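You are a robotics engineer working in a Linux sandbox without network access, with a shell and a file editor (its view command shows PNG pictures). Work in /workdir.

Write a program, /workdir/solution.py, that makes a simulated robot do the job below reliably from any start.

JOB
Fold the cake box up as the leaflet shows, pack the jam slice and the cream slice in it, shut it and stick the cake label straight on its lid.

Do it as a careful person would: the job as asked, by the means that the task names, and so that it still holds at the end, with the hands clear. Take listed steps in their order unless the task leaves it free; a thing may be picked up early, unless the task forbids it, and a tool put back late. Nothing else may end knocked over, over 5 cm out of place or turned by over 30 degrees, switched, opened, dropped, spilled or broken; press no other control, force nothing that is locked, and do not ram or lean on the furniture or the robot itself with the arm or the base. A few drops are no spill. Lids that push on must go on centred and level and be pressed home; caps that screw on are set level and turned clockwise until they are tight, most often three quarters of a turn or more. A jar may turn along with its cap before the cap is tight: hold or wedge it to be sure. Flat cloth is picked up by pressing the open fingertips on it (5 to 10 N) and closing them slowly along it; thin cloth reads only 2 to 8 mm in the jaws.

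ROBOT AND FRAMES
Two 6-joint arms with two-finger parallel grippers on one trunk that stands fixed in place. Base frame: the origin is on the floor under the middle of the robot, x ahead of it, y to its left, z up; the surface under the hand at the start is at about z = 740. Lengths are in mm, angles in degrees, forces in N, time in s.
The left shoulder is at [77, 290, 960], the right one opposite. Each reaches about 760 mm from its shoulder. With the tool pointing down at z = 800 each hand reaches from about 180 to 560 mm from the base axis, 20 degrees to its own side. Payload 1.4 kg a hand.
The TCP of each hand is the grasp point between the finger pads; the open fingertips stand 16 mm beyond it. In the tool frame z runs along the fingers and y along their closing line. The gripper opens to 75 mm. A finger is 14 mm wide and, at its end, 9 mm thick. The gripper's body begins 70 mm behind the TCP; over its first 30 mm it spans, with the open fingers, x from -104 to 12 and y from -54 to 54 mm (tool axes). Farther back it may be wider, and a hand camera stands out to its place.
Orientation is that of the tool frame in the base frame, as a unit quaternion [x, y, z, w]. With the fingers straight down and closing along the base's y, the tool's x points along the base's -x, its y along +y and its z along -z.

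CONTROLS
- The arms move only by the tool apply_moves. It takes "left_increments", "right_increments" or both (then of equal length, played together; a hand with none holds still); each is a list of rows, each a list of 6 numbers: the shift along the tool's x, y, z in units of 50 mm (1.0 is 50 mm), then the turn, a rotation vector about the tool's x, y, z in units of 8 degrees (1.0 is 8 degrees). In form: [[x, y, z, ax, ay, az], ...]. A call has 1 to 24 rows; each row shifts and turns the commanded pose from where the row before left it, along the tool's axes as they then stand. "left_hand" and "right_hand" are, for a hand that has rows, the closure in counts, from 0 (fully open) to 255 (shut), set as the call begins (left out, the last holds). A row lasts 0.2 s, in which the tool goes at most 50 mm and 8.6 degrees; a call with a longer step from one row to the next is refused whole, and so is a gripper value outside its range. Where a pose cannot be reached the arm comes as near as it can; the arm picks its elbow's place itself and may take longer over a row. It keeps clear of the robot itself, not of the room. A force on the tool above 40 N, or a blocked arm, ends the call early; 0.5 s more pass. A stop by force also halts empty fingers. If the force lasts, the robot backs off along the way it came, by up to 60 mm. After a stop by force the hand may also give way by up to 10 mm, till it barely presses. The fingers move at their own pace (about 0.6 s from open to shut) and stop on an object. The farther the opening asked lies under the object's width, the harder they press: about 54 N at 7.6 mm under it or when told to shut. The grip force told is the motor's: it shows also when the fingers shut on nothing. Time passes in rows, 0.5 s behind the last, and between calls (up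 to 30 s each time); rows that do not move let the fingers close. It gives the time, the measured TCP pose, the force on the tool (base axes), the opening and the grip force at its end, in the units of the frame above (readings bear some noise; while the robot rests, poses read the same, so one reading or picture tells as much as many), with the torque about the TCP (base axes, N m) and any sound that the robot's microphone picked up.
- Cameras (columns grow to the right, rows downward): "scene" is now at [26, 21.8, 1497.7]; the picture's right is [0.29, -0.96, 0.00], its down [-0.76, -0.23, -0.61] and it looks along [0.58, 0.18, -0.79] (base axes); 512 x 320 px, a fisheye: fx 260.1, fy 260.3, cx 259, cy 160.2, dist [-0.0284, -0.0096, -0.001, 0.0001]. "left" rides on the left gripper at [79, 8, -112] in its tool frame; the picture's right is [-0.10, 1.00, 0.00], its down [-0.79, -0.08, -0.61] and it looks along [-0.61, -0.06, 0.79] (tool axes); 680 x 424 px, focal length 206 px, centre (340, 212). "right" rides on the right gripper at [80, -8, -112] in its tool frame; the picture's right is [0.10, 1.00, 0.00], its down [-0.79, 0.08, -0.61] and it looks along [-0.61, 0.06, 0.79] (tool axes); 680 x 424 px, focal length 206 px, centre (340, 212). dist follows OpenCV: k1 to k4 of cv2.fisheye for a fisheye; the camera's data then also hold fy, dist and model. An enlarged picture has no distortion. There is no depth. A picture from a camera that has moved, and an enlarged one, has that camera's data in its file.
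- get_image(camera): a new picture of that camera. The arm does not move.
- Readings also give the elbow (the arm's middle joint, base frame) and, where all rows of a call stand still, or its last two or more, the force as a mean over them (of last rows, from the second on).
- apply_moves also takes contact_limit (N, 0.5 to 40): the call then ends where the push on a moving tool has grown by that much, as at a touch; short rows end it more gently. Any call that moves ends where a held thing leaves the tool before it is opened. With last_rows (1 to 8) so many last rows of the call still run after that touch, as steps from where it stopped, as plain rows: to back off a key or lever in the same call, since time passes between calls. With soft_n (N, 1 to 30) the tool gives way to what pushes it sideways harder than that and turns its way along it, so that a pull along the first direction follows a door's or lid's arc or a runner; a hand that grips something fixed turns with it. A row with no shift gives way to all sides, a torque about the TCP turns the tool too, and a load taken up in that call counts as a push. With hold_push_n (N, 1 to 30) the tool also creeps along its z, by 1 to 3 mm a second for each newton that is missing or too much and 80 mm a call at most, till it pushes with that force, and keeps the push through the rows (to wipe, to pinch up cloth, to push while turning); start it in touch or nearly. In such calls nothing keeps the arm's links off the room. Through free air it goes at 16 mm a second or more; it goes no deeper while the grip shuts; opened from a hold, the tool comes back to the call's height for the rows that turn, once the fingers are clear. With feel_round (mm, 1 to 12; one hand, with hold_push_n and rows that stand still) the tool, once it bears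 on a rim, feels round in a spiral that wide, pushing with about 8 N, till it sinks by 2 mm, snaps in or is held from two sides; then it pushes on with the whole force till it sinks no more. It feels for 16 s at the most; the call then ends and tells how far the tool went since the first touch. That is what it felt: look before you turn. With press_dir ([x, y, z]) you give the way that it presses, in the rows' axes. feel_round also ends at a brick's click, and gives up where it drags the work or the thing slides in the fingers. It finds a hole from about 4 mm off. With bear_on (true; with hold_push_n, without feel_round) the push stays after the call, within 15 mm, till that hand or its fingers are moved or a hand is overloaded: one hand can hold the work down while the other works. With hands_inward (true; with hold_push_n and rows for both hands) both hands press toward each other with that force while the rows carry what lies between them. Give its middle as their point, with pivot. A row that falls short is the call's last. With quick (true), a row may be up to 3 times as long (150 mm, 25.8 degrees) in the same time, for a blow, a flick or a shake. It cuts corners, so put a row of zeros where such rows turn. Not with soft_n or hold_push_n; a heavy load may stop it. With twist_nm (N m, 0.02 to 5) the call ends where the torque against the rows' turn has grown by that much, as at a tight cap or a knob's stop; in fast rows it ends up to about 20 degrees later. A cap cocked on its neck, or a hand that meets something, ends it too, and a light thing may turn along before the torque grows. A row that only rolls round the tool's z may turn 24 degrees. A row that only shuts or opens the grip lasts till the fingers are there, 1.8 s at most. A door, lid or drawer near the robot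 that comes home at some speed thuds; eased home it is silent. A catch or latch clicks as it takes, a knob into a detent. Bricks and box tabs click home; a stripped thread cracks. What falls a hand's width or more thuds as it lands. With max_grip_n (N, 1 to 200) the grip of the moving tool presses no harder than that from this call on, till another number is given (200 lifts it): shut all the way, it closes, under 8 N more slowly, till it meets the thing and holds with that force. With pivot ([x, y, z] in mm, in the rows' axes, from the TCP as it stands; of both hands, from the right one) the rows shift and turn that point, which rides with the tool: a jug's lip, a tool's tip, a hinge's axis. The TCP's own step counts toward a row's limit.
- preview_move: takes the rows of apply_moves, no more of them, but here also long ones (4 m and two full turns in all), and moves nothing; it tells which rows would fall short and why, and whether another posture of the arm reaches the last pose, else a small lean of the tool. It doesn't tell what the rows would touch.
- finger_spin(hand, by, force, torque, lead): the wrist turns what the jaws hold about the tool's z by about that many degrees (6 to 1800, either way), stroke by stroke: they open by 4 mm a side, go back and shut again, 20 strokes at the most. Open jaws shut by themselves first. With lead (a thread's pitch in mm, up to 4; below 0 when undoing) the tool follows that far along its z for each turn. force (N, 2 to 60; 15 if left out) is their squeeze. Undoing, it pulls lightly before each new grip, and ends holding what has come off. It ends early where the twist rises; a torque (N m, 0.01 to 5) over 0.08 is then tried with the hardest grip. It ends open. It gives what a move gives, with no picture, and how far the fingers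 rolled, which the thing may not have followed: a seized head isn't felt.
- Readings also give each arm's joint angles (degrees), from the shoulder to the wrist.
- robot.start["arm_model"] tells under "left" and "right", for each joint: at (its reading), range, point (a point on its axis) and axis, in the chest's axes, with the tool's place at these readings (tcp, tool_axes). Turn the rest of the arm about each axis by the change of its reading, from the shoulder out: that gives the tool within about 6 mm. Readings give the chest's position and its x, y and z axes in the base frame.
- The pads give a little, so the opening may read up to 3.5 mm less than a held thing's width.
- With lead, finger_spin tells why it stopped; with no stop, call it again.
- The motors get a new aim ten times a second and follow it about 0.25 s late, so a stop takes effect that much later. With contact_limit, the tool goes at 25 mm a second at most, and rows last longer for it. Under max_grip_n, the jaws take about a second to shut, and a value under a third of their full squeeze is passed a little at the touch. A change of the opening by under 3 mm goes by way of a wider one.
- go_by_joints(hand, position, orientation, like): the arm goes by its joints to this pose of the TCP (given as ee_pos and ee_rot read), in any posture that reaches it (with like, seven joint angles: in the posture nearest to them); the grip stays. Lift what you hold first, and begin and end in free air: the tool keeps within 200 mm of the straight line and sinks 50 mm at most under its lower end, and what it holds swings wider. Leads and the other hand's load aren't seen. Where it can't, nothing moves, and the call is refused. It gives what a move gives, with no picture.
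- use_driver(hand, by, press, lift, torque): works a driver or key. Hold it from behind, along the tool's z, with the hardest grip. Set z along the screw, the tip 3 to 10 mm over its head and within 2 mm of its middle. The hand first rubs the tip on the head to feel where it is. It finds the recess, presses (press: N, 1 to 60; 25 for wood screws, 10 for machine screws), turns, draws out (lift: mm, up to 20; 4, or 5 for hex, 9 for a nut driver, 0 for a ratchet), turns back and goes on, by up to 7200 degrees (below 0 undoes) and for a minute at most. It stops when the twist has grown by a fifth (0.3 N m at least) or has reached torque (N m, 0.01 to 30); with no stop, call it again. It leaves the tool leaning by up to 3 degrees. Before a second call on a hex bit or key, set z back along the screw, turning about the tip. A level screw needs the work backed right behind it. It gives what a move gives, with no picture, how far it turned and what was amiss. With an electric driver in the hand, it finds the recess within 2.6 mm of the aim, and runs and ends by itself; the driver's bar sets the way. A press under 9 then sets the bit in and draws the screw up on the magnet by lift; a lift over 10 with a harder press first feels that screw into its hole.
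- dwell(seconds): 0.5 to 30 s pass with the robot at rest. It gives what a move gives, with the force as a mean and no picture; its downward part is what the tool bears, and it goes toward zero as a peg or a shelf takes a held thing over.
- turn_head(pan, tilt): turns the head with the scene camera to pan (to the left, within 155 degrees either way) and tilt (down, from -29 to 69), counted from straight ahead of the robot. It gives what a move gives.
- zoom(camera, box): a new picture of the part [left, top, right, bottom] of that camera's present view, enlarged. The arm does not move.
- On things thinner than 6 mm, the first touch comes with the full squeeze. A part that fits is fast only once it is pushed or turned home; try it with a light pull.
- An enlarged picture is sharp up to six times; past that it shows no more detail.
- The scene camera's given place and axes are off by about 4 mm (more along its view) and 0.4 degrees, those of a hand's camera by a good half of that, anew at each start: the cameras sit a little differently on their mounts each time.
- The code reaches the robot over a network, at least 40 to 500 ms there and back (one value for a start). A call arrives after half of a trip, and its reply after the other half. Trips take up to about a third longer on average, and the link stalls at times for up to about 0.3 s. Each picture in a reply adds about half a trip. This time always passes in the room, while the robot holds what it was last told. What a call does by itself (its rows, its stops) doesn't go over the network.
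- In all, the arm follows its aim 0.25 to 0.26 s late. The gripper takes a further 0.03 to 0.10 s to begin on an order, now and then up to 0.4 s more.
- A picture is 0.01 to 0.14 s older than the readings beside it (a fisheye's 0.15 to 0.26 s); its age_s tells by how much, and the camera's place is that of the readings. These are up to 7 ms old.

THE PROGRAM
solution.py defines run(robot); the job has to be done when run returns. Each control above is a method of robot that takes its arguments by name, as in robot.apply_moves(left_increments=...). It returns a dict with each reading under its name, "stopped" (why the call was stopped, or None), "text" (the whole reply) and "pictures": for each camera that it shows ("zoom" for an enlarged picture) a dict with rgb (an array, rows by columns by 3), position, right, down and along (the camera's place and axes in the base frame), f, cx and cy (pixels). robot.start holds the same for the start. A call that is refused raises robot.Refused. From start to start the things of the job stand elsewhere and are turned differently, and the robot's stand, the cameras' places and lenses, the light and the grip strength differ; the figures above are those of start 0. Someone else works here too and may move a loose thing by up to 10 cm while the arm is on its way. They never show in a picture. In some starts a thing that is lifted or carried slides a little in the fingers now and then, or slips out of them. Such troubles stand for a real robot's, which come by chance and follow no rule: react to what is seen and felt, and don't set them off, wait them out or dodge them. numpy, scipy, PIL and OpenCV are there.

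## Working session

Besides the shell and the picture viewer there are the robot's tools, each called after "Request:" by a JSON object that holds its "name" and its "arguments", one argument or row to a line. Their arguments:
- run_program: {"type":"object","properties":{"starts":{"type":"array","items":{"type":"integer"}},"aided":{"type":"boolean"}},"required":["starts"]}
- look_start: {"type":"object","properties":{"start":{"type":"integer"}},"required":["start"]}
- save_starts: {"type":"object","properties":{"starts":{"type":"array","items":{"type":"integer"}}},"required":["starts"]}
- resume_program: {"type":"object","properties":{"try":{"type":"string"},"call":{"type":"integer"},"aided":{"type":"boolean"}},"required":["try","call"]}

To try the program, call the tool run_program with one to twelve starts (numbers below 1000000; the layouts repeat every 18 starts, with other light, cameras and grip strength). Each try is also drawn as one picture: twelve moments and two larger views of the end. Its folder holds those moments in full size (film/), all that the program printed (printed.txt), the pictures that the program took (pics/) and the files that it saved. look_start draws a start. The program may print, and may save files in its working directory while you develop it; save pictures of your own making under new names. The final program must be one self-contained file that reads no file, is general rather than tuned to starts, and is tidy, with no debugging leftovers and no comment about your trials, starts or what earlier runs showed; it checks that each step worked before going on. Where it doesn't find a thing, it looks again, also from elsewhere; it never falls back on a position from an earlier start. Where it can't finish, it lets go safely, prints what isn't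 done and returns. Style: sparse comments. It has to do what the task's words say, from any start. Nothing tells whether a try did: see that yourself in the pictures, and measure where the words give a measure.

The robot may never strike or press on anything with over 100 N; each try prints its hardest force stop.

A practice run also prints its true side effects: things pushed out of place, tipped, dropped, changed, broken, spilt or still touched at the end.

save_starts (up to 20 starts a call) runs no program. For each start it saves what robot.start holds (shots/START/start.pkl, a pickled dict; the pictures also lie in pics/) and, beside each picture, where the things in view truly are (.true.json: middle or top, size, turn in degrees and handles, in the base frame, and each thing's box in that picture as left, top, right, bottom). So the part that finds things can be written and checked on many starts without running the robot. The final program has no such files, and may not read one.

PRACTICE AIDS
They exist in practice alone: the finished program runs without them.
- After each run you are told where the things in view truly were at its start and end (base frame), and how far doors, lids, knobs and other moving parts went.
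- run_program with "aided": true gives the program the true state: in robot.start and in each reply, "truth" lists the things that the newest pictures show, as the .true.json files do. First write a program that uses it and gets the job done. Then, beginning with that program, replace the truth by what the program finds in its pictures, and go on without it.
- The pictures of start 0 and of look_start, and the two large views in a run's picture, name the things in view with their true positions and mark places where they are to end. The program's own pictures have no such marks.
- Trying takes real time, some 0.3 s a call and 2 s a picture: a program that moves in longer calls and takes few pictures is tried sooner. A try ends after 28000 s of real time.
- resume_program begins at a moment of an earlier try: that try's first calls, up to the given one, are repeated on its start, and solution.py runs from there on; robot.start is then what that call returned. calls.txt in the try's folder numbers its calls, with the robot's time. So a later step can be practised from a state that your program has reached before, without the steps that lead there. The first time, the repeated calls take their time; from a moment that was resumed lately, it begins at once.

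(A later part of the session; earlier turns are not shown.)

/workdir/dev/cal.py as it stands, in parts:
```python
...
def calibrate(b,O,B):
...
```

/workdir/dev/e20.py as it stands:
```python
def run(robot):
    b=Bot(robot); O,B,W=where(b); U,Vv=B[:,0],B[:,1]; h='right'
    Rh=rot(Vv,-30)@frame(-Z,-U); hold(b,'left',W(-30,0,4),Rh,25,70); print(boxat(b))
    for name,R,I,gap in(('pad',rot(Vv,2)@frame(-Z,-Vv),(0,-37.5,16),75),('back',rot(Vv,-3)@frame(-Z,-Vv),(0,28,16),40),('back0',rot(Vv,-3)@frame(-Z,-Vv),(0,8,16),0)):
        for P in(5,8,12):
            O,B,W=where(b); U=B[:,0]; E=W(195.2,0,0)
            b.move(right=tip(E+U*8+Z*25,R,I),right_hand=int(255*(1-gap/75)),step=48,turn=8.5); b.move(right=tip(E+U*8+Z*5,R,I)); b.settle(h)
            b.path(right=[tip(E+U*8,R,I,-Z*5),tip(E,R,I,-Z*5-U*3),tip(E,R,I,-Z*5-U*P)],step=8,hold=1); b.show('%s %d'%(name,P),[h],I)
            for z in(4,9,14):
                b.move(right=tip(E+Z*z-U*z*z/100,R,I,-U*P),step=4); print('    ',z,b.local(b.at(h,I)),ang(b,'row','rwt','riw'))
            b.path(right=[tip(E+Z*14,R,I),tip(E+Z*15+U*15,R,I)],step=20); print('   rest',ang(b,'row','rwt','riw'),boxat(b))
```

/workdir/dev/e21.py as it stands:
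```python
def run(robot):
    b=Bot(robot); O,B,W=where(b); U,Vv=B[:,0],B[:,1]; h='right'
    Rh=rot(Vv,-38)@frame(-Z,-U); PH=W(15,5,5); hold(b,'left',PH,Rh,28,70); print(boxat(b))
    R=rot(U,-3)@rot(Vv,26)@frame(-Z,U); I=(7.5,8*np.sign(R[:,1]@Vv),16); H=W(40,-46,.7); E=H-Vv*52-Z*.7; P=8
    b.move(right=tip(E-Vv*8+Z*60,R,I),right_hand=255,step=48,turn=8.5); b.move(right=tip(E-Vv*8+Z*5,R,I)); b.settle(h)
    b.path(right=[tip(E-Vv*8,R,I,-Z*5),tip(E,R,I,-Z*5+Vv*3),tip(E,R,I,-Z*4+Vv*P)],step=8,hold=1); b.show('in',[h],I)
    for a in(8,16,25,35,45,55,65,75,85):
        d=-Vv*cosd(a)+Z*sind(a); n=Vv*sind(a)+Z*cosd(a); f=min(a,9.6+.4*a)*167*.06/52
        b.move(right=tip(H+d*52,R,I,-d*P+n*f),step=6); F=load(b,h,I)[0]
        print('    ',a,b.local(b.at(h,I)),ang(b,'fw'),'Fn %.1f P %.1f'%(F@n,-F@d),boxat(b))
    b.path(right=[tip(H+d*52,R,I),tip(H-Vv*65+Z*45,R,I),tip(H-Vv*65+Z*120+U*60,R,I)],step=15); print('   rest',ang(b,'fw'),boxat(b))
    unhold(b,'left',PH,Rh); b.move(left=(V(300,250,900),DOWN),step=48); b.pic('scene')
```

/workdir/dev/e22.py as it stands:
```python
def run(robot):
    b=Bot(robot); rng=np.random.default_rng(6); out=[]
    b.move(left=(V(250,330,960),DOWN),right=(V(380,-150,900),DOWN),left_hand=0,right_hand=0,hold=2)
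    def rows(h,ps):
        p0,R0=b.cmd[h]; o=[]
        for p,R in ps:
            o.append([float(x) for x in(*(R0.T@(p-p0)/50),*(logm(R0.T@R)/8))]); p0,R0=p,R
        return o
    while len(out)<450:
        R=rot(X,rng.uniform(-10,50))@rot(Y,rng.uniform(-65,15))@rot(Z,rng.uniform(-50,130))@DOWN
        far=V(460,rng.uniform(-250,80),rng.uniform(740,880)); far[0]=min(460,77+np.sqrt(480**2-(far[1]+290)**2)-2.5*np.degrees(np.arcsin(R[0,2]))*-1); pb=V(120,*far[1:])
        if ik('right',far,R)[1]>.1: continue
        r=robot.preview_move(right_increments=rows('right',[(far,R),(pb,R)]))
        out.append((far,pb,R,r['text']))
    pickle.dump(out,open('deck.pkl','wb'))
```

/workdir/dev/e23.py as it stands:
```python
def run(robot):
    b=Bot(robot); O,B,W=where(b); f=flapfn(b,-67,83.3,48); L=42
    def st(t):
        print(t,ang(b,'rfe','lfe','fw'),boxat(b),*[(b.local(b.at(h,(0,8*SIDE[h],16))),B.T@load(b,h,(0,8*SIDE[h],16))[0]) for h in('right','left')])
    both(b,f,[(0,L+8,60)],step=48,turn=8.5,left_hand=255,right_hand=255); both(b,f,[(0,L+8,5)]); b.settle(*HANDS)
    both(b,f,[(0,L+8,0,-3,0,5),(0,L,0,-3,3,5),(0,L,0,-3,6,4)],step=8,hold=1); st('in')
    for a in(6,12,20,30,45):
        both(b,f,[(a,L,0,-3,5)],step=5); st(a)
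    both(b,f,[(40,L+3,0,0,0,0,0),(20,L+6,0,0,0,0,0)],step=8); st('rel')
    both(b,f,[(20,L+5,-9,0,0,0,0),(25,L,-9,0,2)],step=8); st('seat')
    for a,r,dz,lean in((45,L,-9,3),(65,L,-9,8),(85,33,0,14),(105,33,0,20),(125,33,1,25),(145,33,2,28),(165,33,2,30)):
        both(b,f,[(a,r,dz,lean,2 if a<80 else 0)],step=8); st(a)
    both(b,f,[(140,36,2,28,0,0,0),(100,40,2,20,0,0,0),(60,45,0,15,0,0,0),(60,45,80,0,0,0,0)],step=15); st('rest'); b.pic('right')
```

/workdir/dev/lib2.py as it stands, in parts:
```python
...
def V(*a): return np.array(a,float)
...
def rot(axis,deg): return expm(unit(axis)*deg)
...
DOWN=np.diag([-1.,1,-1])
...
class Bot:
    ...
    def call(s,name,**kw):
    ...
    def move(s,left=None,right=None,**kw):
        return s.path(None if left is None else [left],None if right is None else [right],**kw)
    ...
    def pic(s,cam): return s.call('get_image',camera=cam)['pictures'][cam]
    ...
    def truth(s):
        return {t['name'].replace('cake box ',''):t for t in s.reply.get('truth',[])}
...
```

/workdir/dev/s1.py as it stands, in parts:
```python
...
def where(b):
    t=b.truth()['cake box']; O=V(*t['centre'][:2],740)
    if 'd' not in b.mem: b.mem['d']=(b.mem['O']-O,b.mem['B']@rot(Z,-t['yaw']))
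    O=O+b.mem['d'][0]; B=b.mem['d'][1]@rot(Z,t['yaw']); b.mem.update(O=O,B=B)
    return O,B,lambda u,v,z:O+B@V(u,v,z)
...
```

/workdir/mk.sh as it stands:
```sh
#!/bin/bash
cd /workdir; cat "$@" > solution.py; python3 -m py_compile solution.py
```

View /workdir/pics/all_scene.png

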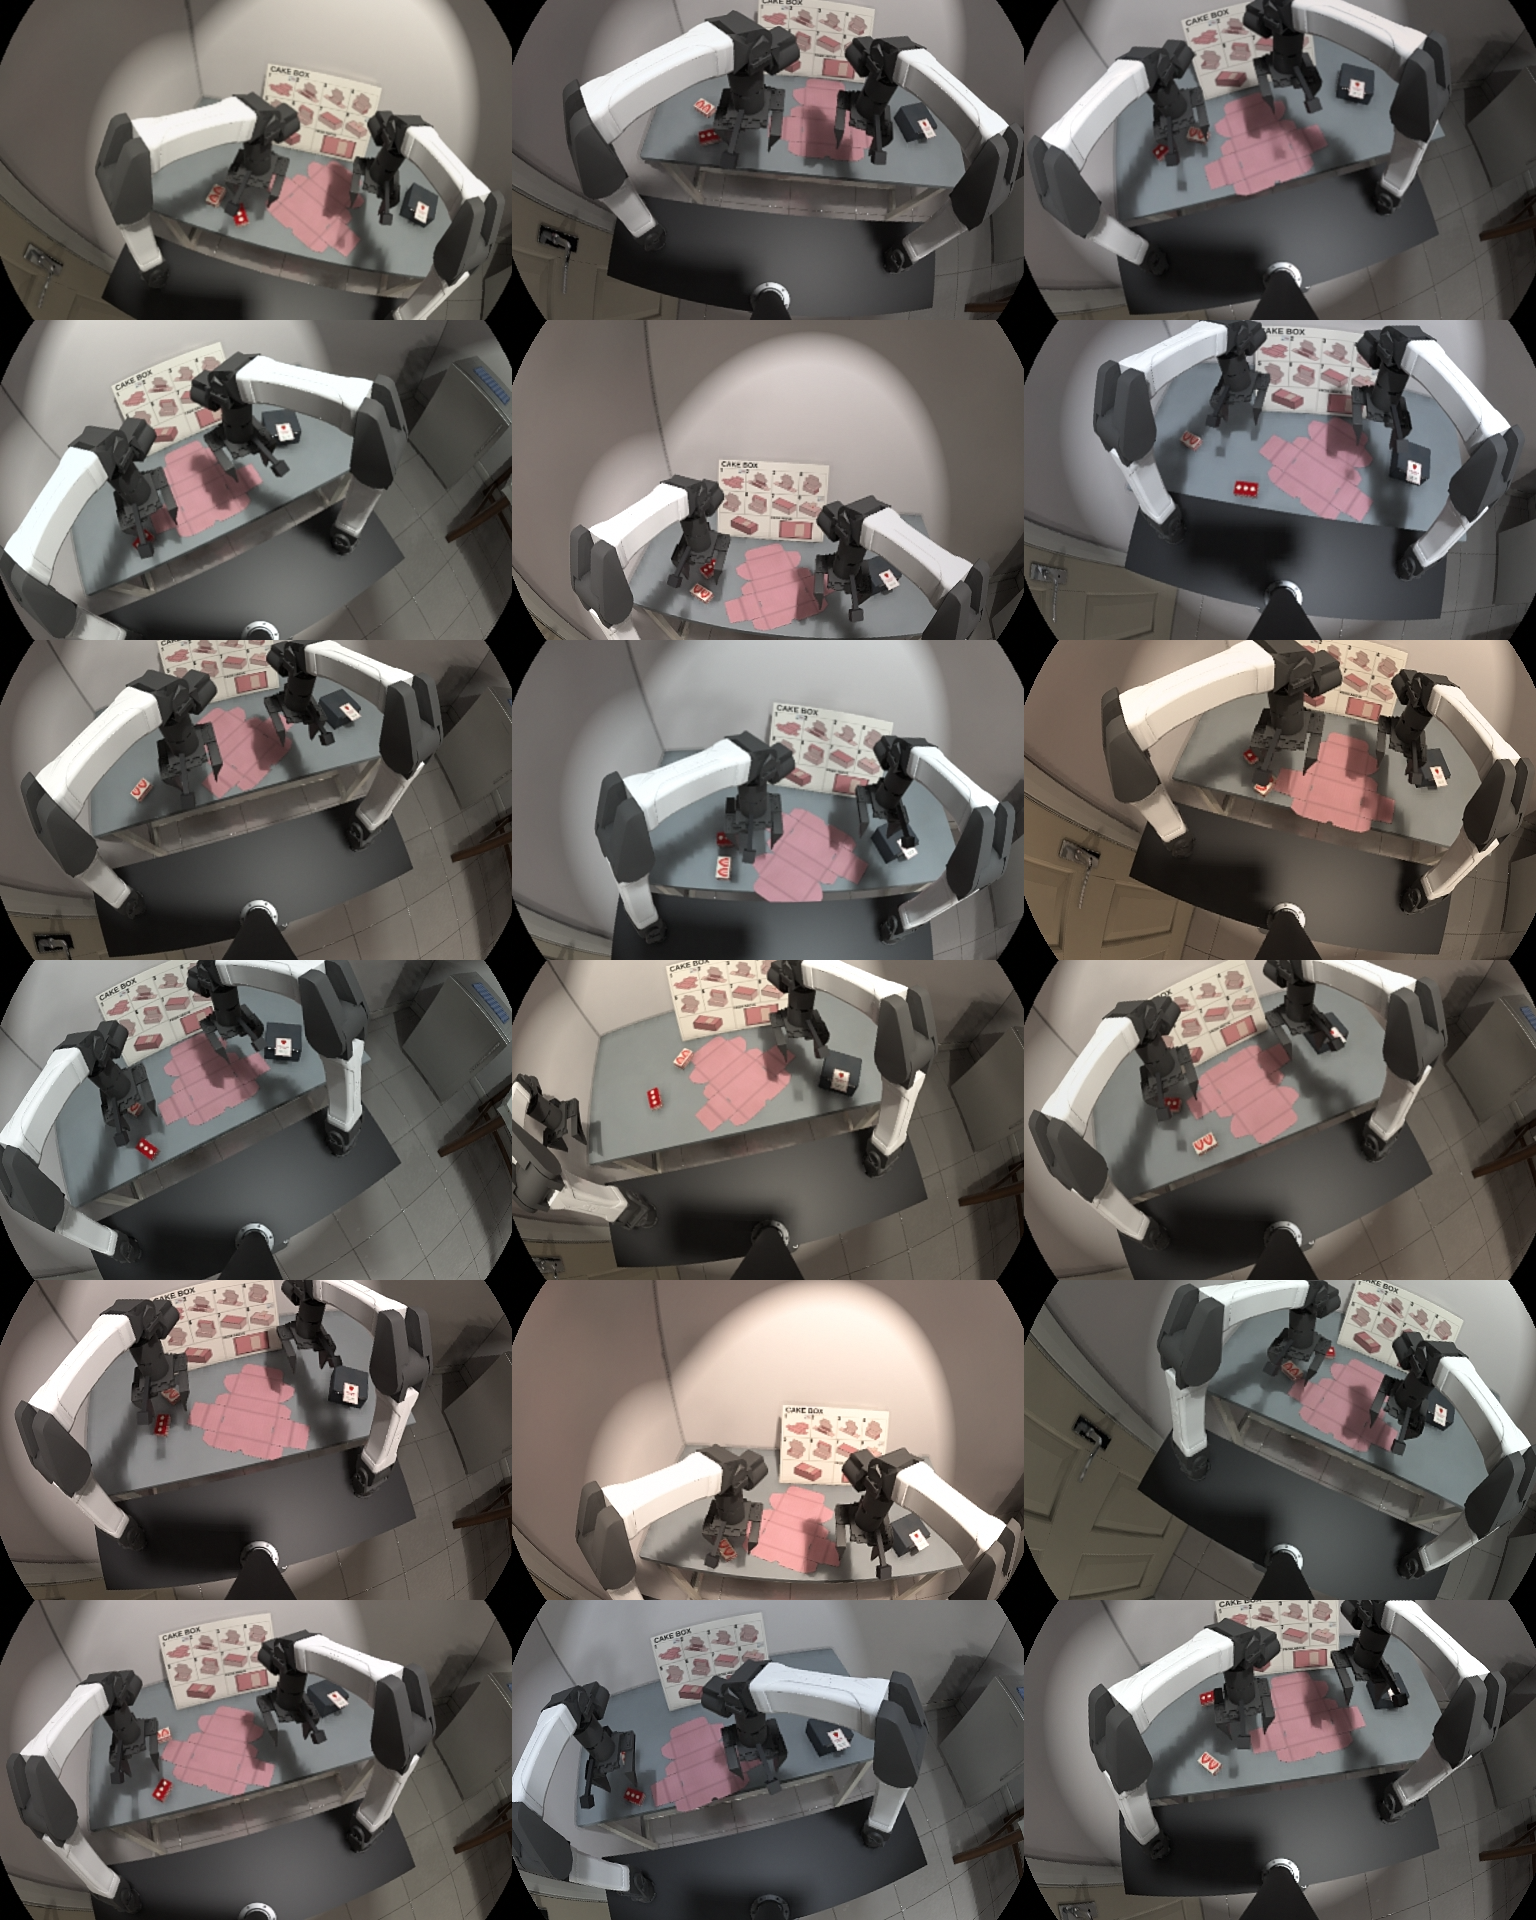

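```bash
cd /workdir; grep -n "def main" -A25 runs/035*/solution.py | head -40; cat runs/035*/printed.txt | head -30; cat runs/035*/calls.txt | tail -5 | cut -c1-150
```

```text
right 201 204 0.2
right 166 168 0.24
right 155 156 0.2
right 161 164 0.23
right 184 188 0.24
left 167 169 0.21
left 109 110 0.21
left 168 170 0.2
left 157 161 0.25
left 207 211 0.27
[0.52 1.2  0.68] 
 [-0.19  0.22 -0.14  1.22  0.7   0.7   1.07 -0.29 -0.75  0.3   0.12  0.01] 
 [ 0.97 -0.2   0.23 -0.78  0.74 -4.42 -1.11 -0.93  0.43 -0.19  0.06  0.02] rms 0.5398128292722107
[407.5 -39.8 740. ]
[26]  [407.0, -41.0, 741.0] -89.0 0 {'fw': 0, 'lfe': 0, 'liw': 0, 'low': 0, 'lwt': 0, 'rbe': 0, 'rfe': 0, 'riw': 0, 'row': 0, 'rwt': 0}
22 31.4 s get_image
23 34.3 s apply_moves
24 34.3 s get_image
25 37.4 s apply_moves
26 40.1 s get_image
```

```bash
cd /workdir; grep -n "def main" -A25 dev/e22.py dev/e23.py dev/e20.py dev/e21.py| grep -B3 -A6 calibrate | head -40; grep -l calibrate dev/*.py; tail -20 runs/035*/solution.py 2>/dev/null | cut -c1-200
```

```text
dev/cal.py
dev/e18.py
    r=least_squares(res,np.zeros(27),loss='soft_l1',f_scale=2); return r.x,r.fun
def calibrate(b,O,B):
    shots=[]; C=O+B@V(0,30,0)
    for h,s in(('right',-1),('left',1)):
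        for dx,dy,z,yaw,side,back in((-70,70,870,0,0,0),(-30,110,850,70,0,0),(-40,40,840,-35,30,0),(0,60,840,20,10,20),(-50,100,830,100,25,5)):
            R=rot(X,-s*side)@rot(Y,-back)@rot(Z,-s*yaw)@DOWN; p=V(max(C[0]+dx,290),C[1]+s*dy,z)
            for _ in range(12):
                if ik(h,p,R)[1]<.1 and ik(h,p,R)[0][3]<80: break
                p+=unit(V(77,s*290,z)-p)*15
            b.move(**{h:(p,R)},step=48,turn=8.5,hold=1); c=b.pic(h)
            cp,cR,good,n,rms,_=fit_camera(true_cam(b,h,c),O,B,own_mask(c))
            tp,tR=b.read(h); p0,R0=campose(c); print(h,good,n,round(rms,2))
            if good>60: shots.append((h,ik(h,tp,tR,b.q(h))[0],tR.T@(p0-tp),tR.T@R0,cp,cR))
        b.move(**{h:(V(250,s*330,960),DOWN)},step=48,turn=8.5)
    x,r=bundle(shots,O,B); np.set_printoptions(precision=2); print(x[:3],'\n',x[3:15],'\n',x[15:],'rms',np.sqrt((r**2).mean())); np.set_printoptions(precision=1)
    b.off={'left':x[3:9],'right':x[15:21]}; b.mem.update(mount={'left':x[9:15],'right':x[21:27]},O=O+V(x[0],x[1],0),B=rot(Z,x[2])@B); pickle.dump(shots,open('shots.pkl','wb'))
def run(robot):
    b=Bot(robot); b.call('turn_head',pan=0,tilt=62)
    b.move(left=(V(250,330,960),DOWN),right=(V(250,-330,960),DOWN),step=48); b.pic('scene')
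    O,B,W=where(b); calibrate(b,O,B); print(b.mem['O']); b.pic('scene'); b.angles()
```

```bash
cd /workdir; cat > dev/e42.py <<'E'
def main(b):
    b.call('turn_head',pan=0,tilt=62); b.move(left=(V(250,330,960),DOWN),right=(V(250,-330,960),DOWN)); b.pic('scene')
    t=b.truth()['cake box']; calibrate(b,V(*t['centre'][:2],740),rot(Z,t['yaw'])); c=b.pic('scene'); where(b)
    for box in((130,60,390,240),(40,60,220,240),(300,60,480,240)): b.call('zoom',camera='scene',box=list(box))
    b.pic('scene'); print('READY',b.n)
E
./mk.sh dev/lib2.py dev/card.py dev/vis0.py dev/cal.py dev/s1.py dev/s2.py dev/e42.py
```

```text
(no output)
```

Request:
{"name": "run_program", "arguments": {
  "starts": [0,1,4,7,14,16],
  "aided": true
}}

```text
start 0: the program ran to its end; ended at 44 s after 30 calls; force stops 0; side effects: none; picture: runs/070_start0/film.png
truly, at the start (base frame, mm): cake box middle [426.0, -38.0, 741.0], turned -120.0 degrees; jam slice middle [343.0, 174.0, 753.0], turned -146.0 degrees; cake box inside top [430.0, -40.0, 742.0], turned -120.0 degrees; cream slice middle [386.0, 272.0, 753.0], turned -6.0 degrees; cake label middle [473.0, -425.0, 815.0], turned -106.0 degrees; cake box right wall top middle [357.0, -160.0, 741.0], turned to -0.0 degrees (shut 90.0, open 0.0); cake box right inner wall middle [343.0, -184.0, 741.0], turned to -0.0 degrees (shut 90.0, open 0.0); cake box right outer wall middle [371.0, -135.0, 741.0], turned to -0.0 degrees (shut 90.0, open 0.0); cake box right back ear middle [436.0, -162.0, 741.0], turned to 0.0 degrees (shut 90.0, open 0.0); cake box right front ear middle [314.0, -93.0, 741.0], turned to -0.0 degrees (shut 90.0, open 0.0); cake box left front ear middle [416.0, 86.0, 741.0],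 turned to -0.0 degrees (shut 90.0, open 0.0); cake box front wall middle [364.0, -2.0, 741.0], turned to 0.0 degrees (shut 90.0, open 0.0); cake box right lid wing middle [504.0, -193.0, 741.0], turned to 0.0 degrees (shut 90.0, open 0.0); cake box back wall middle [489.0, -73.0, 741.0], turned to -0.0 degrees (shut 90.0, open 0.0); cake box left outer wall middle [481.0, 60.0, 741.0], turned to -0.0 degrees (shut 90.0, open 0.0); cake box left wall top middle [495.0, 84.0, 741.0], turned to -0.0 degrees (shut 90.0, open 0.0)
truly, at the end (base frame, mm): cake box middle [426.0, -38.0, 741.0], turned -120.0 degrees; jam slice middle [343.0, 174.0, 753.0], turned -146.0 degrees; cake box inside top [430.0, -40.0, 742.0], turned -120.0 degrees; cream slice middle [386.0, 272.0, 753.0], turned -6.0 degrees; cake label middle [473.0, -425.0, 815.0], turned -106.0 degrees; cake box right inner wall middle [343.0, -184.0, 741.0], turned to -0.0 degrees (shut 90.0, open 0.0); cake box right wall top middle [357.0, -160.0, 741.0], turned to -0.0 degrees (shut 90.0, open 0.0); cake box right outer wall middle [371.0, -135.0, 741.0], turned to -0.0 degrees (shut 90.0, open 0.0); cake box right front ear middle [314.0, -93.0, 741.0], turned to -0.0 degrees (shut 90.0, open 0.0); cake box right back ear middle [436.0, -162.0, 741.0], turned to 0.0 degrees (shut 90.0, open 0.0); label feeder middle [519.0, -438.0, 777.0], turned -106.0 degrees; cake box right lid wing middle [504.0, -193.0, 741.0], turned to 0.0 degrees (shut 90.0, open 0.0); cake box left front ear middle [416.0, 86.0, 741.0], turned to -0.0 degrees (shut 90.0, open 0.0); cake box left inner wall middle [509.0, 108.0, 741.0], turned to -0.0 degrees (shut 90.0, open 0.0); cake box front wall middle [364.0, -2.0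, 741.0], turned to 0.0 degrees (shut 90.0, open 0.0); cake box left wall top middle [495.0, 84.0, 741.0], turned to -0.0 degrees (shut 90.0, open 0.0)
truly, parts that move: cake box right wall top turns from 90 (shut) to 0 (open) degrees: -0 at the start, -0 to -0 on the way, -0 at the end; cake box right inner wall turns from 90 (shut) to 0 (open) degrees: -0 at the start, -0 to -0 on the way, -0 at the end; cake box right outer wall turns from 90 (shut) to 0 (open) degrees: -0 at the start, -0 to -0 on the way, -0 at the end; cake box right back ear turns from 90 (shut) to 0 (open) degrees: 0 at the start, 0 to 0 on the way, 0 at the end; cake box right front ear turns from 90 (shut) to 0 (open) degrees: -0 at the start, -0 to -0 on the way, -0 at the end; cake box left front ear turns from 90 (shut) to 0 (open) degrees: -0 at the start, -0 to -0 on the way, -0 at the end; cake box front wall turns from 90 (shut) to 0 (open) degrees: 0 at the start, 0 to 0 on the way, 0 at the end; cake box right lid wing turns from 90 (shut) to 0 (open) degrees: 0 at the start, 0 to 0 on the way, 0 at the end
right 181 181 0.23
right 176 177 0.27
right 150 150 0.21
right 161 162 0.25
right 182 184 0.27
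left 165 167 0.21
left 126 128 0.17
left 139 142 0.25
left 148 151 0.25
left 176 179 0.25
[ 7.03 -5.87 -0.62] 
 [ 1.08  0.07  0.08 -2.81  1.12 -0.59 -0.85  0.72  0.12 -0.11  0.02 -0.03] 
 [-0.6   0.09 -0.15 -0.56  1.31  2.25 -2.22 -1.46 -0.07 -0.03  0.    0.06] rms 0.4688967588300713
READY 30

start 1: the program crashed; ended at 27 s after 19 calls; force stops 0; side effects: none; picture: runs/070_start1/film.png
truly, at the start (base frame, mm): cake box middle [476.0, -134.0, 741.0], turned -90.0 degrees; jam slice middle [411.0, 244.0, 753.0], turned 110.0 degrees; cake box inside top [480.0, -134.0, 742.0], turned -90.0 degrees; cream slice middle [523.0, 289.0, 753.0], turned -120.0 degrees; cake label middle [497.0, -486.0, 815.0], turned -68.0 degrees; cake box front wall middle [404.0, -134.0, 741.0], turned to 0.0 degrees (shut 90.0, open 0.0); cake box right front ear middle [406.0, -237.0, 741.0], turned to -0.0 degrees (shut 90.0, open 0.0); cake box left front ear middle [405.0, -31.0, 741.0], turned to -0.0 degrees (shut 90.0, open 0.0); cake box right outer wall middle [477.0, -246.0, 741.0], turned to -0.0 degrees (shut 90.0, open 0.0); cake box right wall top middle [477.0, -274.0, 741.0], turned to -0.0 degrees (shut 90.0, open 0.0); cake box left outer wall middle [475.0, -22.0, 741.0], turned to -0.0 degrees (shut 90.0, open 0.0); cake box right inner wall middle [477.0, -302.0, 741.0], turned to -0.0 degrees (shut 90.0, open 0.0); cake box left wall top middle [475.0, 6.0, 741.0], turned to -0.0 degrees (shut 90.0, open 0.0); cake box left inner wall middle [474.0, 34.0, 741.0], turned to -0.0 degrees (shut 90.0, open 0.0); cake box back wall middle [548.0, -133.0, 741.0], turned to -0.0 degrees (shut 90.0, open 0.0); cake box right back ear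 middle [547.0, -236.0, 741.0], turned to 0.0 degrees (shut 90.0, open 0.0)
truly, at the end (base frame, mm): cake box middle [476.0, -134.0, 741.0], turned -90.0 degrees; jam slice middle [411.0, 244.0, 753.0], turned 110.0 degrees; cake box inside top [480.0, -134.0, 742.0], turned -90.0 degrees; cream slice middle [523.0, 289.0, 753.0], turned -120.0 degrees; cake label middle [497.0, -486.0, 815.0], turned -68.0 degrees; cake box left front ear middle [405.0, -31.0, 741.0], turned to -0.0 degrees (shut 90.0, open 0.0); cake box left wall top middle [475.0, 6.0, 741.0], turned to -0.0 degrees (shut 90.0, open 0.0); cake box left outer wall middle [475.0, -22.0, 741.0], turned to -0.0 degrees (shut 90.0, open 0.0); cake box left inner wall middle [474.0, 34.0, 741.0], turned to -0.0 degrees (shut 90.0, open 0.0); cake box left back ear middle [545.0, -30.0, 741.0], turned to 0.0 degrees (shut 90.0, open 0.0); cake box front wall middle [404.0, -134.0, 741.0], turned to 0.0 degrees (shut 90.0, open 0.0); cake box back wall middle [548.0, -133.0, 741.0], turned to -0.0 degrees (shut 90.0, open 0.0); cake box left lid wing middle [619.0, -36.0, 741.0], turned to 0.0 degrees (shut 90.0, open 0.0); cake box lid middle [619.0, -133.0, 741.0], turned to -0.0 degrees (shut 90.0, open 0.0); cake box right front ear middle [406.0, -237.0, 741.0], turned to -0.0 degrees (shut 90.0, open 0.0); cake box right outer wall middle [477.0, -246.0, 741.0], turned to -0.0 degrees (shut 90.0, open 0.0)
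truly, parts that move: cake box front wall turns from 90 (shut) to 0 (open) degrees: 0 at the start, 0 to 0 on the way, 0 at the end; cake box right front ear turns from 90 (shut) to 0 (open) degrees: -0 at the start, -0 to -0 on the way, -0 at the end; cake box left front ear turns from 90 (shut) to 0 (open) degrees: -0 at the start, -0 to -0 on the way, -0 at the end; cake box right outer wall turns from 90 (shut) to 0 (open) degrees: -0 at the start, -0 to -0 on the way, -0 at the end; cake box right wall top turns from 90 (shut) to 0 (open) degrees: -0 at the start, -0 to -0 on the way, -0 at the end; cake box left outer wall turns from 90 (shut) to 0 (open) degrees: -0 at the start, -0 to -0 on the way, -0 at the end; cake box right inner wall turns from 90 (shut) to 0 (open) degrees: -0 at the start, -0 to -0 on the way, -0 at the end; cake box left wall top turns from 90 (shut) to 0 (open) degrees: -0 at the start, -0 to -0 on the way, -0 at the end
right 170 175 0.24
right 150 153 0.22
right 151 152 0.22
right 124 126 0.24
right 207 209 0.25
left 141 144 0.17
left 85 87 0.26
  [19] ['left hand out of reach, approached as far as the arm can: row 2 (row 2: joint 4 at its end (1 is at the shoulder); short by 6.0 mm and 5.0 degrees)']
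Traceback (most recent call last):
  File "solution.py", line 139, in run
    try: main(b)
         ~~~~^^^
  File "solution.py", line 453, in main
    t=b.truth()['cake box']; calibrate(b,V(*t['centre'][:2],740),rot(Z,t['yaw'])); c=b.pic('scene'); where(b)
                             ~~~~~~~~~^^^^^^^^^^^^^^^^^^^^^^^^^^^^^^^^^^^^^^^^^^^
  File "solution.py", line 246, in calibrate
    b.move(**{h:(p,R)},step=48,turn=8.5,hold=1); c=b.pic(h)
    ~~~~~~^^^^^^^^^^^^^^^^^^^^^^^^^^^^^^^^^^^^^
  File "solution.py", line 108, in move
    return s.path(None if left is None else [left],None if right is None else [right],**kw)
           ~~~~~~^^^^^^^^^^^^^^^^^^^^^^^^^^^^^^^^^^^^^^^^^^^^^^^^^^^^^^^^^^^^^^^^^^^^^^^^^^
  File "solution.py", line 105, in path
    if r['stopped'] or 'out of reach' in r['text']: raise RuntimeError('cut short')
                                                    ^^^^^^^^^^^^^^^^^^^^^^^^^^^^^^^
RuntimeError: cut short

start 4: the program ran to its end; ended at 43 s after 30 calls; force stops 0; side effects: none; picture: runs/070_start4/film.png
truly, at the start (base frame, mm): cake box middle [460.0, 22.0, 741.0], turned -63.0 degrees; jam slice middle [529.0, 290.0, 753.0], turned -35.0 degrees; cake box inside top [464.0, 23.0, 742.0], turned -63.0 degrees; cream slice middle [421.0, 293.0, 753.0], turned 67.0 degrees; cake label middle [502.0, -325.0, 815.0], turned -66.0 degrees; cake box left inner wall middle [385.0, 172.0, 741.0], turned to -0.0 degrees (shut 90.0, open 0.0); cake box left wall top middle [397.0, 147.0, 741.0], turned to -0.0 degrees (shut 90.0, open 0.0); cake box left outer wall middle [410.0, 122.0, 741.0], turned to -0.0 degrees (shut 90.0, open 0.0); cake box front wall middle [396.0, -10.0, 741.0], turned to 0.0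 degrees (shut 90.0, open 0.0); cake box right front ear middle [443.0, -102.0, 741.0], turned to -0.0 degrees (shut 90.0, open 0.0); cake box left front ear middle [351.0, 82.0, 741.0], turned to -0.0 degrees (shut 90.0, open 0.0); cake box left back ear middle [477.0, 145.0, 741.0], turned to 0.0 degrees (shut 90.0, open 0.0); cake box right outer wall middle [510.0, -78.0, 741.0], turned to -0.0 degrees (shut 90.0, open 0.0); cake box left lid wing middle [545.0, 172.0, 741.0], turned to 0.0 degrees (shut 90.0, open 0.0); cake box right wall top middle [523.0, -104.0, 741.0], turned to -0.0 degrees (shut 90.0, open 0.0); cake box right inner wall middle [535.0, -129.0, 741.0], turned to -0.0 degrees (shut 90.0, open 0.0)
truly, at the end (base frame, mm): cake box middle [460.0, 22.0, 741.0], turned -63.0 degrees; jam slice middle [529.0, 290.0, 753.0], turned -35.0 degrees; cake box inside top [464.0, 23.0, 742.0], turned -63.0 degrees; cream slice middle [421.0, 293.0, 753.0], turned 67.0 degrees; cake label middle [502.0, -325.0, 815.0], turned -66.0 degrees; cake box left inner wall middle [385.0, 172.0, 741.0], turned to -0.0 degrees (shut 90.0, open 0.0); cake box left wall top middle [397.0, 147.0, 741.0], turned to -0.0 degrees (shut 90.0, open 0.0); cake box left outer wall middle [410.0, 122.0, 741.0], turned to -0.0 degrees (shut 90.0, open 0.0); cake box left front ear middle [351.0, 82.0, 741.0], turned to -0.0 degrees (shut 90.0, open 0.0); label feeder middle [545.0, -306.0, 777.0], turned -66.0 degrees; cake box left back ear middle [477.0, 145.0, 741.0], turned to 0.0 degrees (shut 90.0, open 0.0); cake box right front ear middle [443.0, -102.0, 741.0], turned to -0.0 degrees (shut 90.0, open 0.0); cake box left lid wing middle [545.0, 172.0, 741.0],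 turned to 0.0 degrees (shut 90.0, open 0.0); cake box right inner wall middle [535.0, -129.0, 741.0], turned to -0.0 degrees (shut 90.0, open 0.0); cake box front wall middle [396.0, -10.0, 741.0], turned to 0.0 degrees (shut 90.0, open 0.0); cake box right outer wall middle [510.0, -78.0, 741.0], turned to -0.0 degrees (shut 90.0, open 0.0)
truly, parts that move: cake box left inner wall turns from 90 (shut) to 0 (open) degrees: -0 at the start, -0 to -0 on the way, -0 at the end; cake box left wall top turns from 90 (shut) to 0 (open) degrees: -0 at the start, -0 to -0 on the way, -0 at the end; cake box left outer wall turns from 90 (shut) to 0 (open) degrees: -0 at the start, -0 to -0 on the way, -0 at the end; cake box front wall turns from 90 (shut) to 0 (open) degrees: 0 at the start, 0 to 0 on the way, 0 at the end; cake box right front ear turns from 90 (shut) to 0 (open) degrees: -0 at the start, -0 to -0 on the way, -0 at the end; cake box left front ear turns from 90 (shut) to 0 (open) degrees: -0 at the start, -0 to -0 on the way, -0 at the end; cake box left back ear turns from 90 (shut) to 0 (open) degrees: 0 at the start, 0 to 0 on the way, 0 at the end; cake box right outer wall turns from 90 (shut) to 0 (open) degrees: -0 at the start, -0 to -0 on the way, -0 at the end
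right 176 179 0.22
right 121 123 0.15
right 136 137 0.26
right 153 154 0.26
right 172 174 0.26
left 182 183 0.17
left 165 165 0.25
left 156 156 0.21
left 163 163 0.26
left 184 189 0.25
[-2.23 -4.05 -1.38] 
 [ 1.26 -0.48  0.65 -0.78  1.98  1.76  0.08 -0.4  -1.21  0.03 -0.05  0.01] 
 [-1.01  0.52  0.06  1.87 -0.14  1.23  0.82  1.12  0.16  0.13  0.11 -0.04] rms 0.5030985136453731
READY 30

start 7: the program ran to its end; ended at 42 s after 30 calls; force stops 0; side effects: none; picture: runs/070_start7/film.png
truly, at the start (base frame, mm): cake box middle [379.0, -127.0, 741.0], turned 55.0 degrees; jam slice middle [387.0, 147.0, 753.0], turned -86.0 degrees; cake box inside top [376.0, -125.0, 742.0], turned 55.0 degrees; cream slice middle [286.0, 151.0, 753.0], turned -1.0 degrees; cake label middle [322.0, -426.0, 815.0], turned -68.0 degrees; cake box left wall top middle [299.0, -242.0, 741.0], turned to -0.0 degrees (shut 90.0, open 0.0); cake box left inner wall middle [283.0, -264.0, 741.0], turned to 0.0 degrees (shut 90.0, open 0.0); cake box right lid wing middle [317.0, 35.0, 741.0], turned to 0.0 degrees (shut 90.0, open 0.0); cake box left outer wall middle [315.0, -219.0, 741.0], turned to -0.0 degrees (shut 90.0, open 0.0); cake box left front ear middle [378.0, -252.0, 741.0], turned to -0.0 degrees (shut 90.0, open 0.0); cake box tuck flap middle [207.0, -6.0, 741.0], turned to -0.0 degrees (shut 90.0, open 0.0); cake box lid middle [262.0, -45.0, 741.0], turned to -0.0 degrees (shut 90.0, open 0.0); cake box left back ear middle [263.0, -171.0, 741.0], turned to 0.0 degrees (shut 90.0, open 0.0); cake box right back ear middle [381.0, -2.0, 741.0], turned to 0.0 degrees (shut 90.0, open 0.0); label feeder middle [367.0, -408.0, 777.0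], turned -68.0 degrees; cake box back wall middle [320.0, -86.0, 741.0], turned to -0.0 degrees (shut 90.0, open 0.0)
truly, at the end (base frame, mm): cake box middle [379.0, -127.0, 741.0], turned 55.0 degrees; jam slice middle [387.0, 147.0, 753.0], turned -86.0 degrees; cake box inside top [376.0, -125.0, 742.0], turned 55.0 degrees; cream slice middle [286.0, 151.0, 753.0], turned -1.0 degrees; cake label middle [322.0, -426.0, 815.0], turned -68.0 degrees; cake box left inner wall middle [283.0, -264.0, 741.0], turned to 0.0 degrees (shut 90.0, open 0.0); label feeder middle [367.0, -408.0, 777.0], turned -68.0 degrees; cake box left wall top middle [299.0, -242.0, 741.0], turned to -0.0 degrees (shut 90.0, open 0.0); cake box left outer wall middle [315.0, -219.0, 741.0], turned to -0.0 degrees (shut 90.0, open 0.0); cake box left front ear middle [378.0, -252.0, 741.0], turned to -0.0 degrees (shut 90.0, open 0.0); cake box left back ear middle [263.0, -171.0, 741.0], turned to 0.0 degrees (shut 90.0, open 0.0); cake box left lid wing middle [206.0, -123.0, 741.0], turned to 0.0 degrees (shut 90.0, open 0.0); cake box front wall middle [438.0, -168.0, 741.0], turned to 0.0 degrees (shut 90.0, open 0.0); cake box back wall middle [320.0, -86.0, 741.0], turned to -0.0 degrees (shut 90.0, open 0.0); cake box lid middle [262.0, -45.0, 741.0], turned to -0.0 degrees (shut 90.0, open 0.0); cake box right lid wing middle [317.0, 35.0, 741.0], turned to 0.0 degrees (shut 90.0, open 0.0)
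truly, parts that move: cake box left wall top turns from 90 (shut) to 0 (open) degrees: -0 at the start, -0 to -0 on the way, -0 at the end; cake box left inner wall turns from 90 (shut) to 0 (open) degrees: 0 at the start, 0 to 0 on the way, 0 at the end; cake box right lid wing turns from 90 (shut) to 0 (open) degrees: 0 at the start, 0 to 0 on the way, 0 at the end; cake box left outer wall turns from 90 (shut) to 0 (open) degrees: -0 at the start, -0 to -0 on the way, -0 at the end; cake box left front ear turns from 90 (shut) to 0 (open) degrees: -0 at the start, -0 to -0 on the way, -0 at the end; cake box tuck flap turns from 90 (shut) to 0 (open) degrees: -0 at the start, -0 to -0 on the way, -0 at the end; cake box lid turns from 90 (shut) to 0 (open) degrees: -0 at the start, -0 to -0 on the way, -0 at the end; cake box left back ear turns from 90 (shut) to 0 (open) degrees: 0 at the start, 0 to 0 on the way, 0 at the end
right 160 166 0.28
right 109 114 0.25
right 148 150 0.24
right 130 132 0.19
right 153 157 0.23
left 164 164 0.28
left 99 109 0.41
left 121 125 0.28
left 158 160 0.28
left 188 194 0.35
[-6.36  2.4   0.47] 
 [-1.61  0.56  0.64  2.7  -0.8   3.22 -2.17  0.15 -0.44  0.06 -0.06 -0.02] 
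 [-0.89 -0.39  0.64  0.82 -2.89  0.2  -3.25  0.3  -0.98 -0.05 -0.15 -0.  ] rms 0.598814090156201
READY 30

start 14: the program ran to its end; ended at 47 s after 30 calls; force stops 0; side effects: none; picture: runs/070_start14/film.png
truly, at the start (base frame, mm): cake box middle [442.0, 21.0, 741.0], turned -96.0 degrees; jam slice middle [642.0, 169.0, 753.0], turned 116.0 degrees; cake box inside top [446.0, 21.0, 742.0], turned -96.0 degrees; cream slice middle [507.0, 240.0, 755.0], turned -115.0 degrees; cake label middle [553.0, -289.0, 815.0], turned -89.0 degrees; cake box right front ear middle [362.0, -74.0, 741.0], turned to -0.0 degrees (shut 90.0, open 0.0); cake box left front ear middle [383.0, 131.0, 741.0], turned to -0.0 degrees (shut 90.0, open 0.0); cake box left wall top middle [456.0, 161.0, 741.0], turned to -0.0 degrees (shut 90.0, open 0.0); cake box left inner wall middle [459.0, 188.0, 741.0], turned to -0.0 degrees (shut 90.0, open 0.0); cake box left outer wall middle [454.0, 133.0, 741.0], turned to -0.0 degrees (shut 90.0, open 0.0); cake box right outer wall middle [430.0, -90.0, 741.0], turned to -0.0 degrees (shut 90.0, open 0.0); cake box right wall top middle [428.0, -118.0, 741.0], turned to -0.0 degrees (shut 90.0, open 0.0); cake box right inner wall middle [425.0, -146.0, 741.0], turned to -0.0 degrees (shut 90.0, open 0.0); cake box front wall middle [371.0, 29.0, 741.0], turned to -0.0 degrees (shut 90.0, open 0.0); cake box left back ear middle [522.0, 116.0, 741.0], turned to 0.0 degrees (shut 90.0, open 0.0); cake box right back ear middle [501.0, -89.0, 741.0], turned to 0.0 degrees (shut 90.0, open 0.0)
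truly, at the end (base frame, mm): cake box middle [442.0, 21.0, 741.0], turned -96.0 degrees; jam slice middle [642.0, 169.0, 753.0], turned 116.0 degrees; cake box inside top [446.0, 21.0, 742.0], turned -96.0 degrees; cream slice middle [507.0, 240.0, 755.0], turned -115.0 degrees; cake label middle [553.0, -289.0, 815.0], turned -89.0 degrees; cake box left front ear middle [383.0, 131.0, 741.0], turned to -0.0 degrees (shut 90.0, open 0.0); cake box left inner wall middle [459.0, 188.0, 741.0], turned to -0.0 degrees (shut 90.0, open 0.0); cake box right inner wall middle [425.0, -146.0, 741.0], turned to -0.0 degrees (shut 90.0, open 0.0); cake box left wall top middle [456.0, 161.0, 741.0], turned to -0.0 degrees (shut 90.0, open 0.0); cake box right wall top middle [428.0, -118.0, 741.0], turned to -0.0 degrees (shut 90.0, open 0.0); cake box right front ear middle [362.0, -74.0, 741.0], turned to -0.0 degrees (shut 90.0, open 0.0); cake box left outer wall middle [454.0, 133.0, 741.0], turned to -0.0 degrees (shut 90.0, open 0.0); cake box right outer wall middle [430.0, -90.0, 741.0], turned to -0.0 degrees (shut 90.0, open 0.0); cake box front wall middle [371.0, 29.0, 741.0], turned to -0.0 degrees (shut 90.0, open 0.0); label feeder middle [601.0, -288.0, 777.0], turned -89.0 degrees; cake box left back ear middle [522.0, 116.0, 741.0], turned to 0.0 degrees (shut 90.0, open 0.0)
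truly, parts that move: cake box right front ear turns from 90 (shut) to 0 (open) degrees: -0 at the start, -0 to -0 on the way, -0 at the end; cake box left front ear turns from 90 (shut) to 0 (open) degrees: -0 at the start, -0 to -0 on the way, -0 at the end; cake box left wall top turns from 90 (shut) to 0 (open) degrees: -0 at the start, -0 to -0 on the way, -0 at the end; cake box left inner wall turns from 90 (shut) to 0 (open) degrees: -0 at the start, -0 to -0 on the way, -0 at the end; cake box left outer wall turns from 90 (shut) to 0 (open) degrees: -0 at the start, -0 to -0 on the way, -0 at the end; cake box right outer wall turns from 90 (shut) to 0 (open) degrees: -0 at the start, -0 to -0 on the way, -0 at the end; cake box right wall top turns from 90 (shut) to 0 (open) degrees: -0 at the start, -0 to -0 on the way, -0 at the end; cake box right inner wall turns from 90 (shut) to 0 (open) degrees: -0 at the start, -0 to -0 on the way, -0 at the end
right 200 205 0.21
right 163 165 0.27
right 166 168 0.23
right 160 167 0.27
right 202 206 0.27
left 156 159 0.22
left 120 124 0.24
left 173 175 0.22
left 150 154 0.26
left 206 210 0.27
[0.3  7.76 1.27] 
 [-1.31  0.18  0.12  1.11 -0.29  0.45  0.38  1.77 -0.14  0.19  0.07 -0.06] 
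 [ 1.22 -0.25  0.27 -1.32  1.03  3.21  1.94 -0.61  0.06  0.04  0.05  0.03] rms 0.5369877692926733
READY 30

start 16: the program ran to its end; ended at 58 s after 30 calls; force stops 0; side effects: none; picture: runs/070_start16/film.png
truly, at the start (base frame, mm): cake box middle [403.0, 99.0, 741.0], turned -80.0 degrees; jam slice middle [377.0, 354.0, 753.0], turned 61.0 degrees; cake box inside top [407.0, 100.0, 742.0], turned -80.0 degrees; cream slice middle [541.0, 383.0, 753.0], turned 16.0 degrees; cake label middle [378.0, -337.0, 815.0], turned -83.0 degrees; cake box right front ear middle [353.0, -15.0, 741.0], turned to -0.0 degrees (shut 90.0, open 0.0); cake box front wall middle [333.0, 86.0, 741.0], turned to 0.0 degrees (shut 90.0, open 0.0); cake box right wall top middle [428.0, -39.0, 741.0], turned to -0.0 degrees (shut 90.0, open 0.0); cake box right outer wall middle [423.0, -11.0, 741.0], turned to -0.0 degrees (shut 90.0, open 0.0); cake box right inner wall middle [433.0, -66.0, 741.0], turned to -0.0 degrees (shut 90.0, open 0.0); cake box left inner wall middle [373.0, 264.0, 741.0], turned to -0.0 degrees (shut 90.0, open 0.0); cake box left front ear middle [316.0, 188.0, 741.0], turned to -0.0 degrees (shut 90.0, open 0.0); cake box left wall top middle [378.0, 237.0, 741.0], turned to -0.0 degrees (shut 90.0, open 0.0); cake box left outer wall middle [383.0, 209.0, 741.0], turned to -0.0 degrees (shut 90.0, open 0.0); cake box left back ear middle [454.0, 213.0, 741.0], turned to 0.0 degrees (shut 90.0, open 0.0); cake box right back ear middle [491.0, 10.0, 741.0], turned to 0.0 degrees (shut 90.0, open 0.0)
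truly, at the end (base frame, mm): cake box middle [403.0, 99.0, 741.0], turned -80.0 degrees; jam slice middle [377.0, 354.0, 753.0], turned 61.0 degrees; cake box inside top [407.0, 100.0, 742.0], turned -80.0 degrees; cream slice middle [541.0, 383.0, 753.0], turned 16.0 degrees; cake label middle [378.0, -337.0, 815.0], turned -83.0 degrees; label feeder middle [426.0, -331.0, 777.0], turned -83.0 degrees; cake box left inner wall middle [373.0, 264.0, 741.0], turned to -0.0 degrees (shut 90.0, open 0.0); cake box left front ear middle [316.0, 188.0, 741.0], turned to -0.0 degrees (shut 90.0, open 0.0); cake box left wall top middle [378.0, 237.0, 741.0], turned to -0.0 degrees (shut 90.0, open 0.0); cake box left outer wall middle [383.0, 209.0, 741.0], turned to -0.0 degrees (shut 90.0, open 0.0); cake box left back ear middle [454.0, 213.0, 741.0], turned to 0.0 degrees (shut 90.0, open 0.0); cake box front wall middle [333.0, 86.0, 741.0], turned to 0.0 degrees (shut 90.0, open 0.0); cake box left lid wing middle [528.0, 219.0, 741.0], turned to 0.0 degrees (shut 90.0, open 0.0); cake box back wall middle [474.0, 112.0, 741.0], turned to -0.0 degrees (shut 90.0, open 0.0); cake box right inner wall middle [433.0, -66.0, 741.0], turned to -0.0 degrees (shut 90.0, open 0.0); cake box right front ear middle [353.0, -15.0, 741.0], turned to -0.0 degrees (shut 90.0, open 0.0)
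truly, parts that move: cake box right front ear turns from 90 (shut) to 0 (open) degrees: -0 at the start, -0 to -0 on the way, -0 at the end; cake box front wall turns from 90 (shut) to 0 (open) degrees: 0 at the start, 0 to 0 on the way, 0 at the end; cake box right wall top turns from 90 (shut) to 0 (open) degrees: -0 at the start, -0 to -0 on the way, -0 at the end; cake box right outer wall turns from 90 (shut) to 0 (open) degrees: -0 at the start, -0 to -0 on the way, -0 at the end; cake box right inner wall turns from 90 (shut) to 0 (open) degrees: -0 at the start, -0 to -0 on the way, -0 at the end; cake box left inner wall turns from 90 (shut) to 0 (open) degrees: -0 at the start, -0 to -0 on the way, -0 at the end; cake box left front ear turns from 90 (shut) to 0 (open) degrees: -0 at the start, -0 to -0 on the way, -0 at the end; cake box left wall top turns from 90 (shut) to 0 (open) degrees: -0 at the start, -0 to -0 on the way, -0 at the end
right 202 203 0.21
right 131 131 0.22
right 166 168 0.22
right 157 157 0.19
right 186 188 0.25
left 197 198 0.19
left 155 155 0.29
left 166 168 0.26
left 164 165 0.21
left 192 196 0.27
[-1.34  2.88  0.66] 
 [ 0.41  0.05  0.1   0.86  1.99 -1.13 -0.68 -0.53 -0.21  0.08 -0.03  0.02] 
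 [ 0.82 -0.31  0.55 -0.6   1.13  0.23  2.52  4.14 -2.36 -0.13  0.11 -0.1 ] rms 0.6379806738834897
READY 30
```

```bash
cd /workdir; for d in runs/07*; do echo $d $(stat -c %y $d/pics/* | sort | sed -n '1p;$p' | cut -c12-19) $(stat -c %y $d/printed.txt | cut -c12-19) $(tail -1 $d/calls.txt); done
```

```text
runs/070_start0 00:00:00 00:00:00 18:03:40 30 43.9 s get_image
runs/070_start1 00:00:00 00:00:00 18:02:32 19 27.2 s apply_moves
runs/070_start14 00:00:00 00:00:00 18:03:10 30 46.9 s get_image
runs/070_start16 00:00:00 00:00:00 18:03:21 30 57.3 s get_image
runs/070_start4 00:00:00 00:00:00 18:03:03 30 43.0 s get_image
runs/070_start7 00:00:00 00:00:00 18:03:42 30 42.1 s get_image
```

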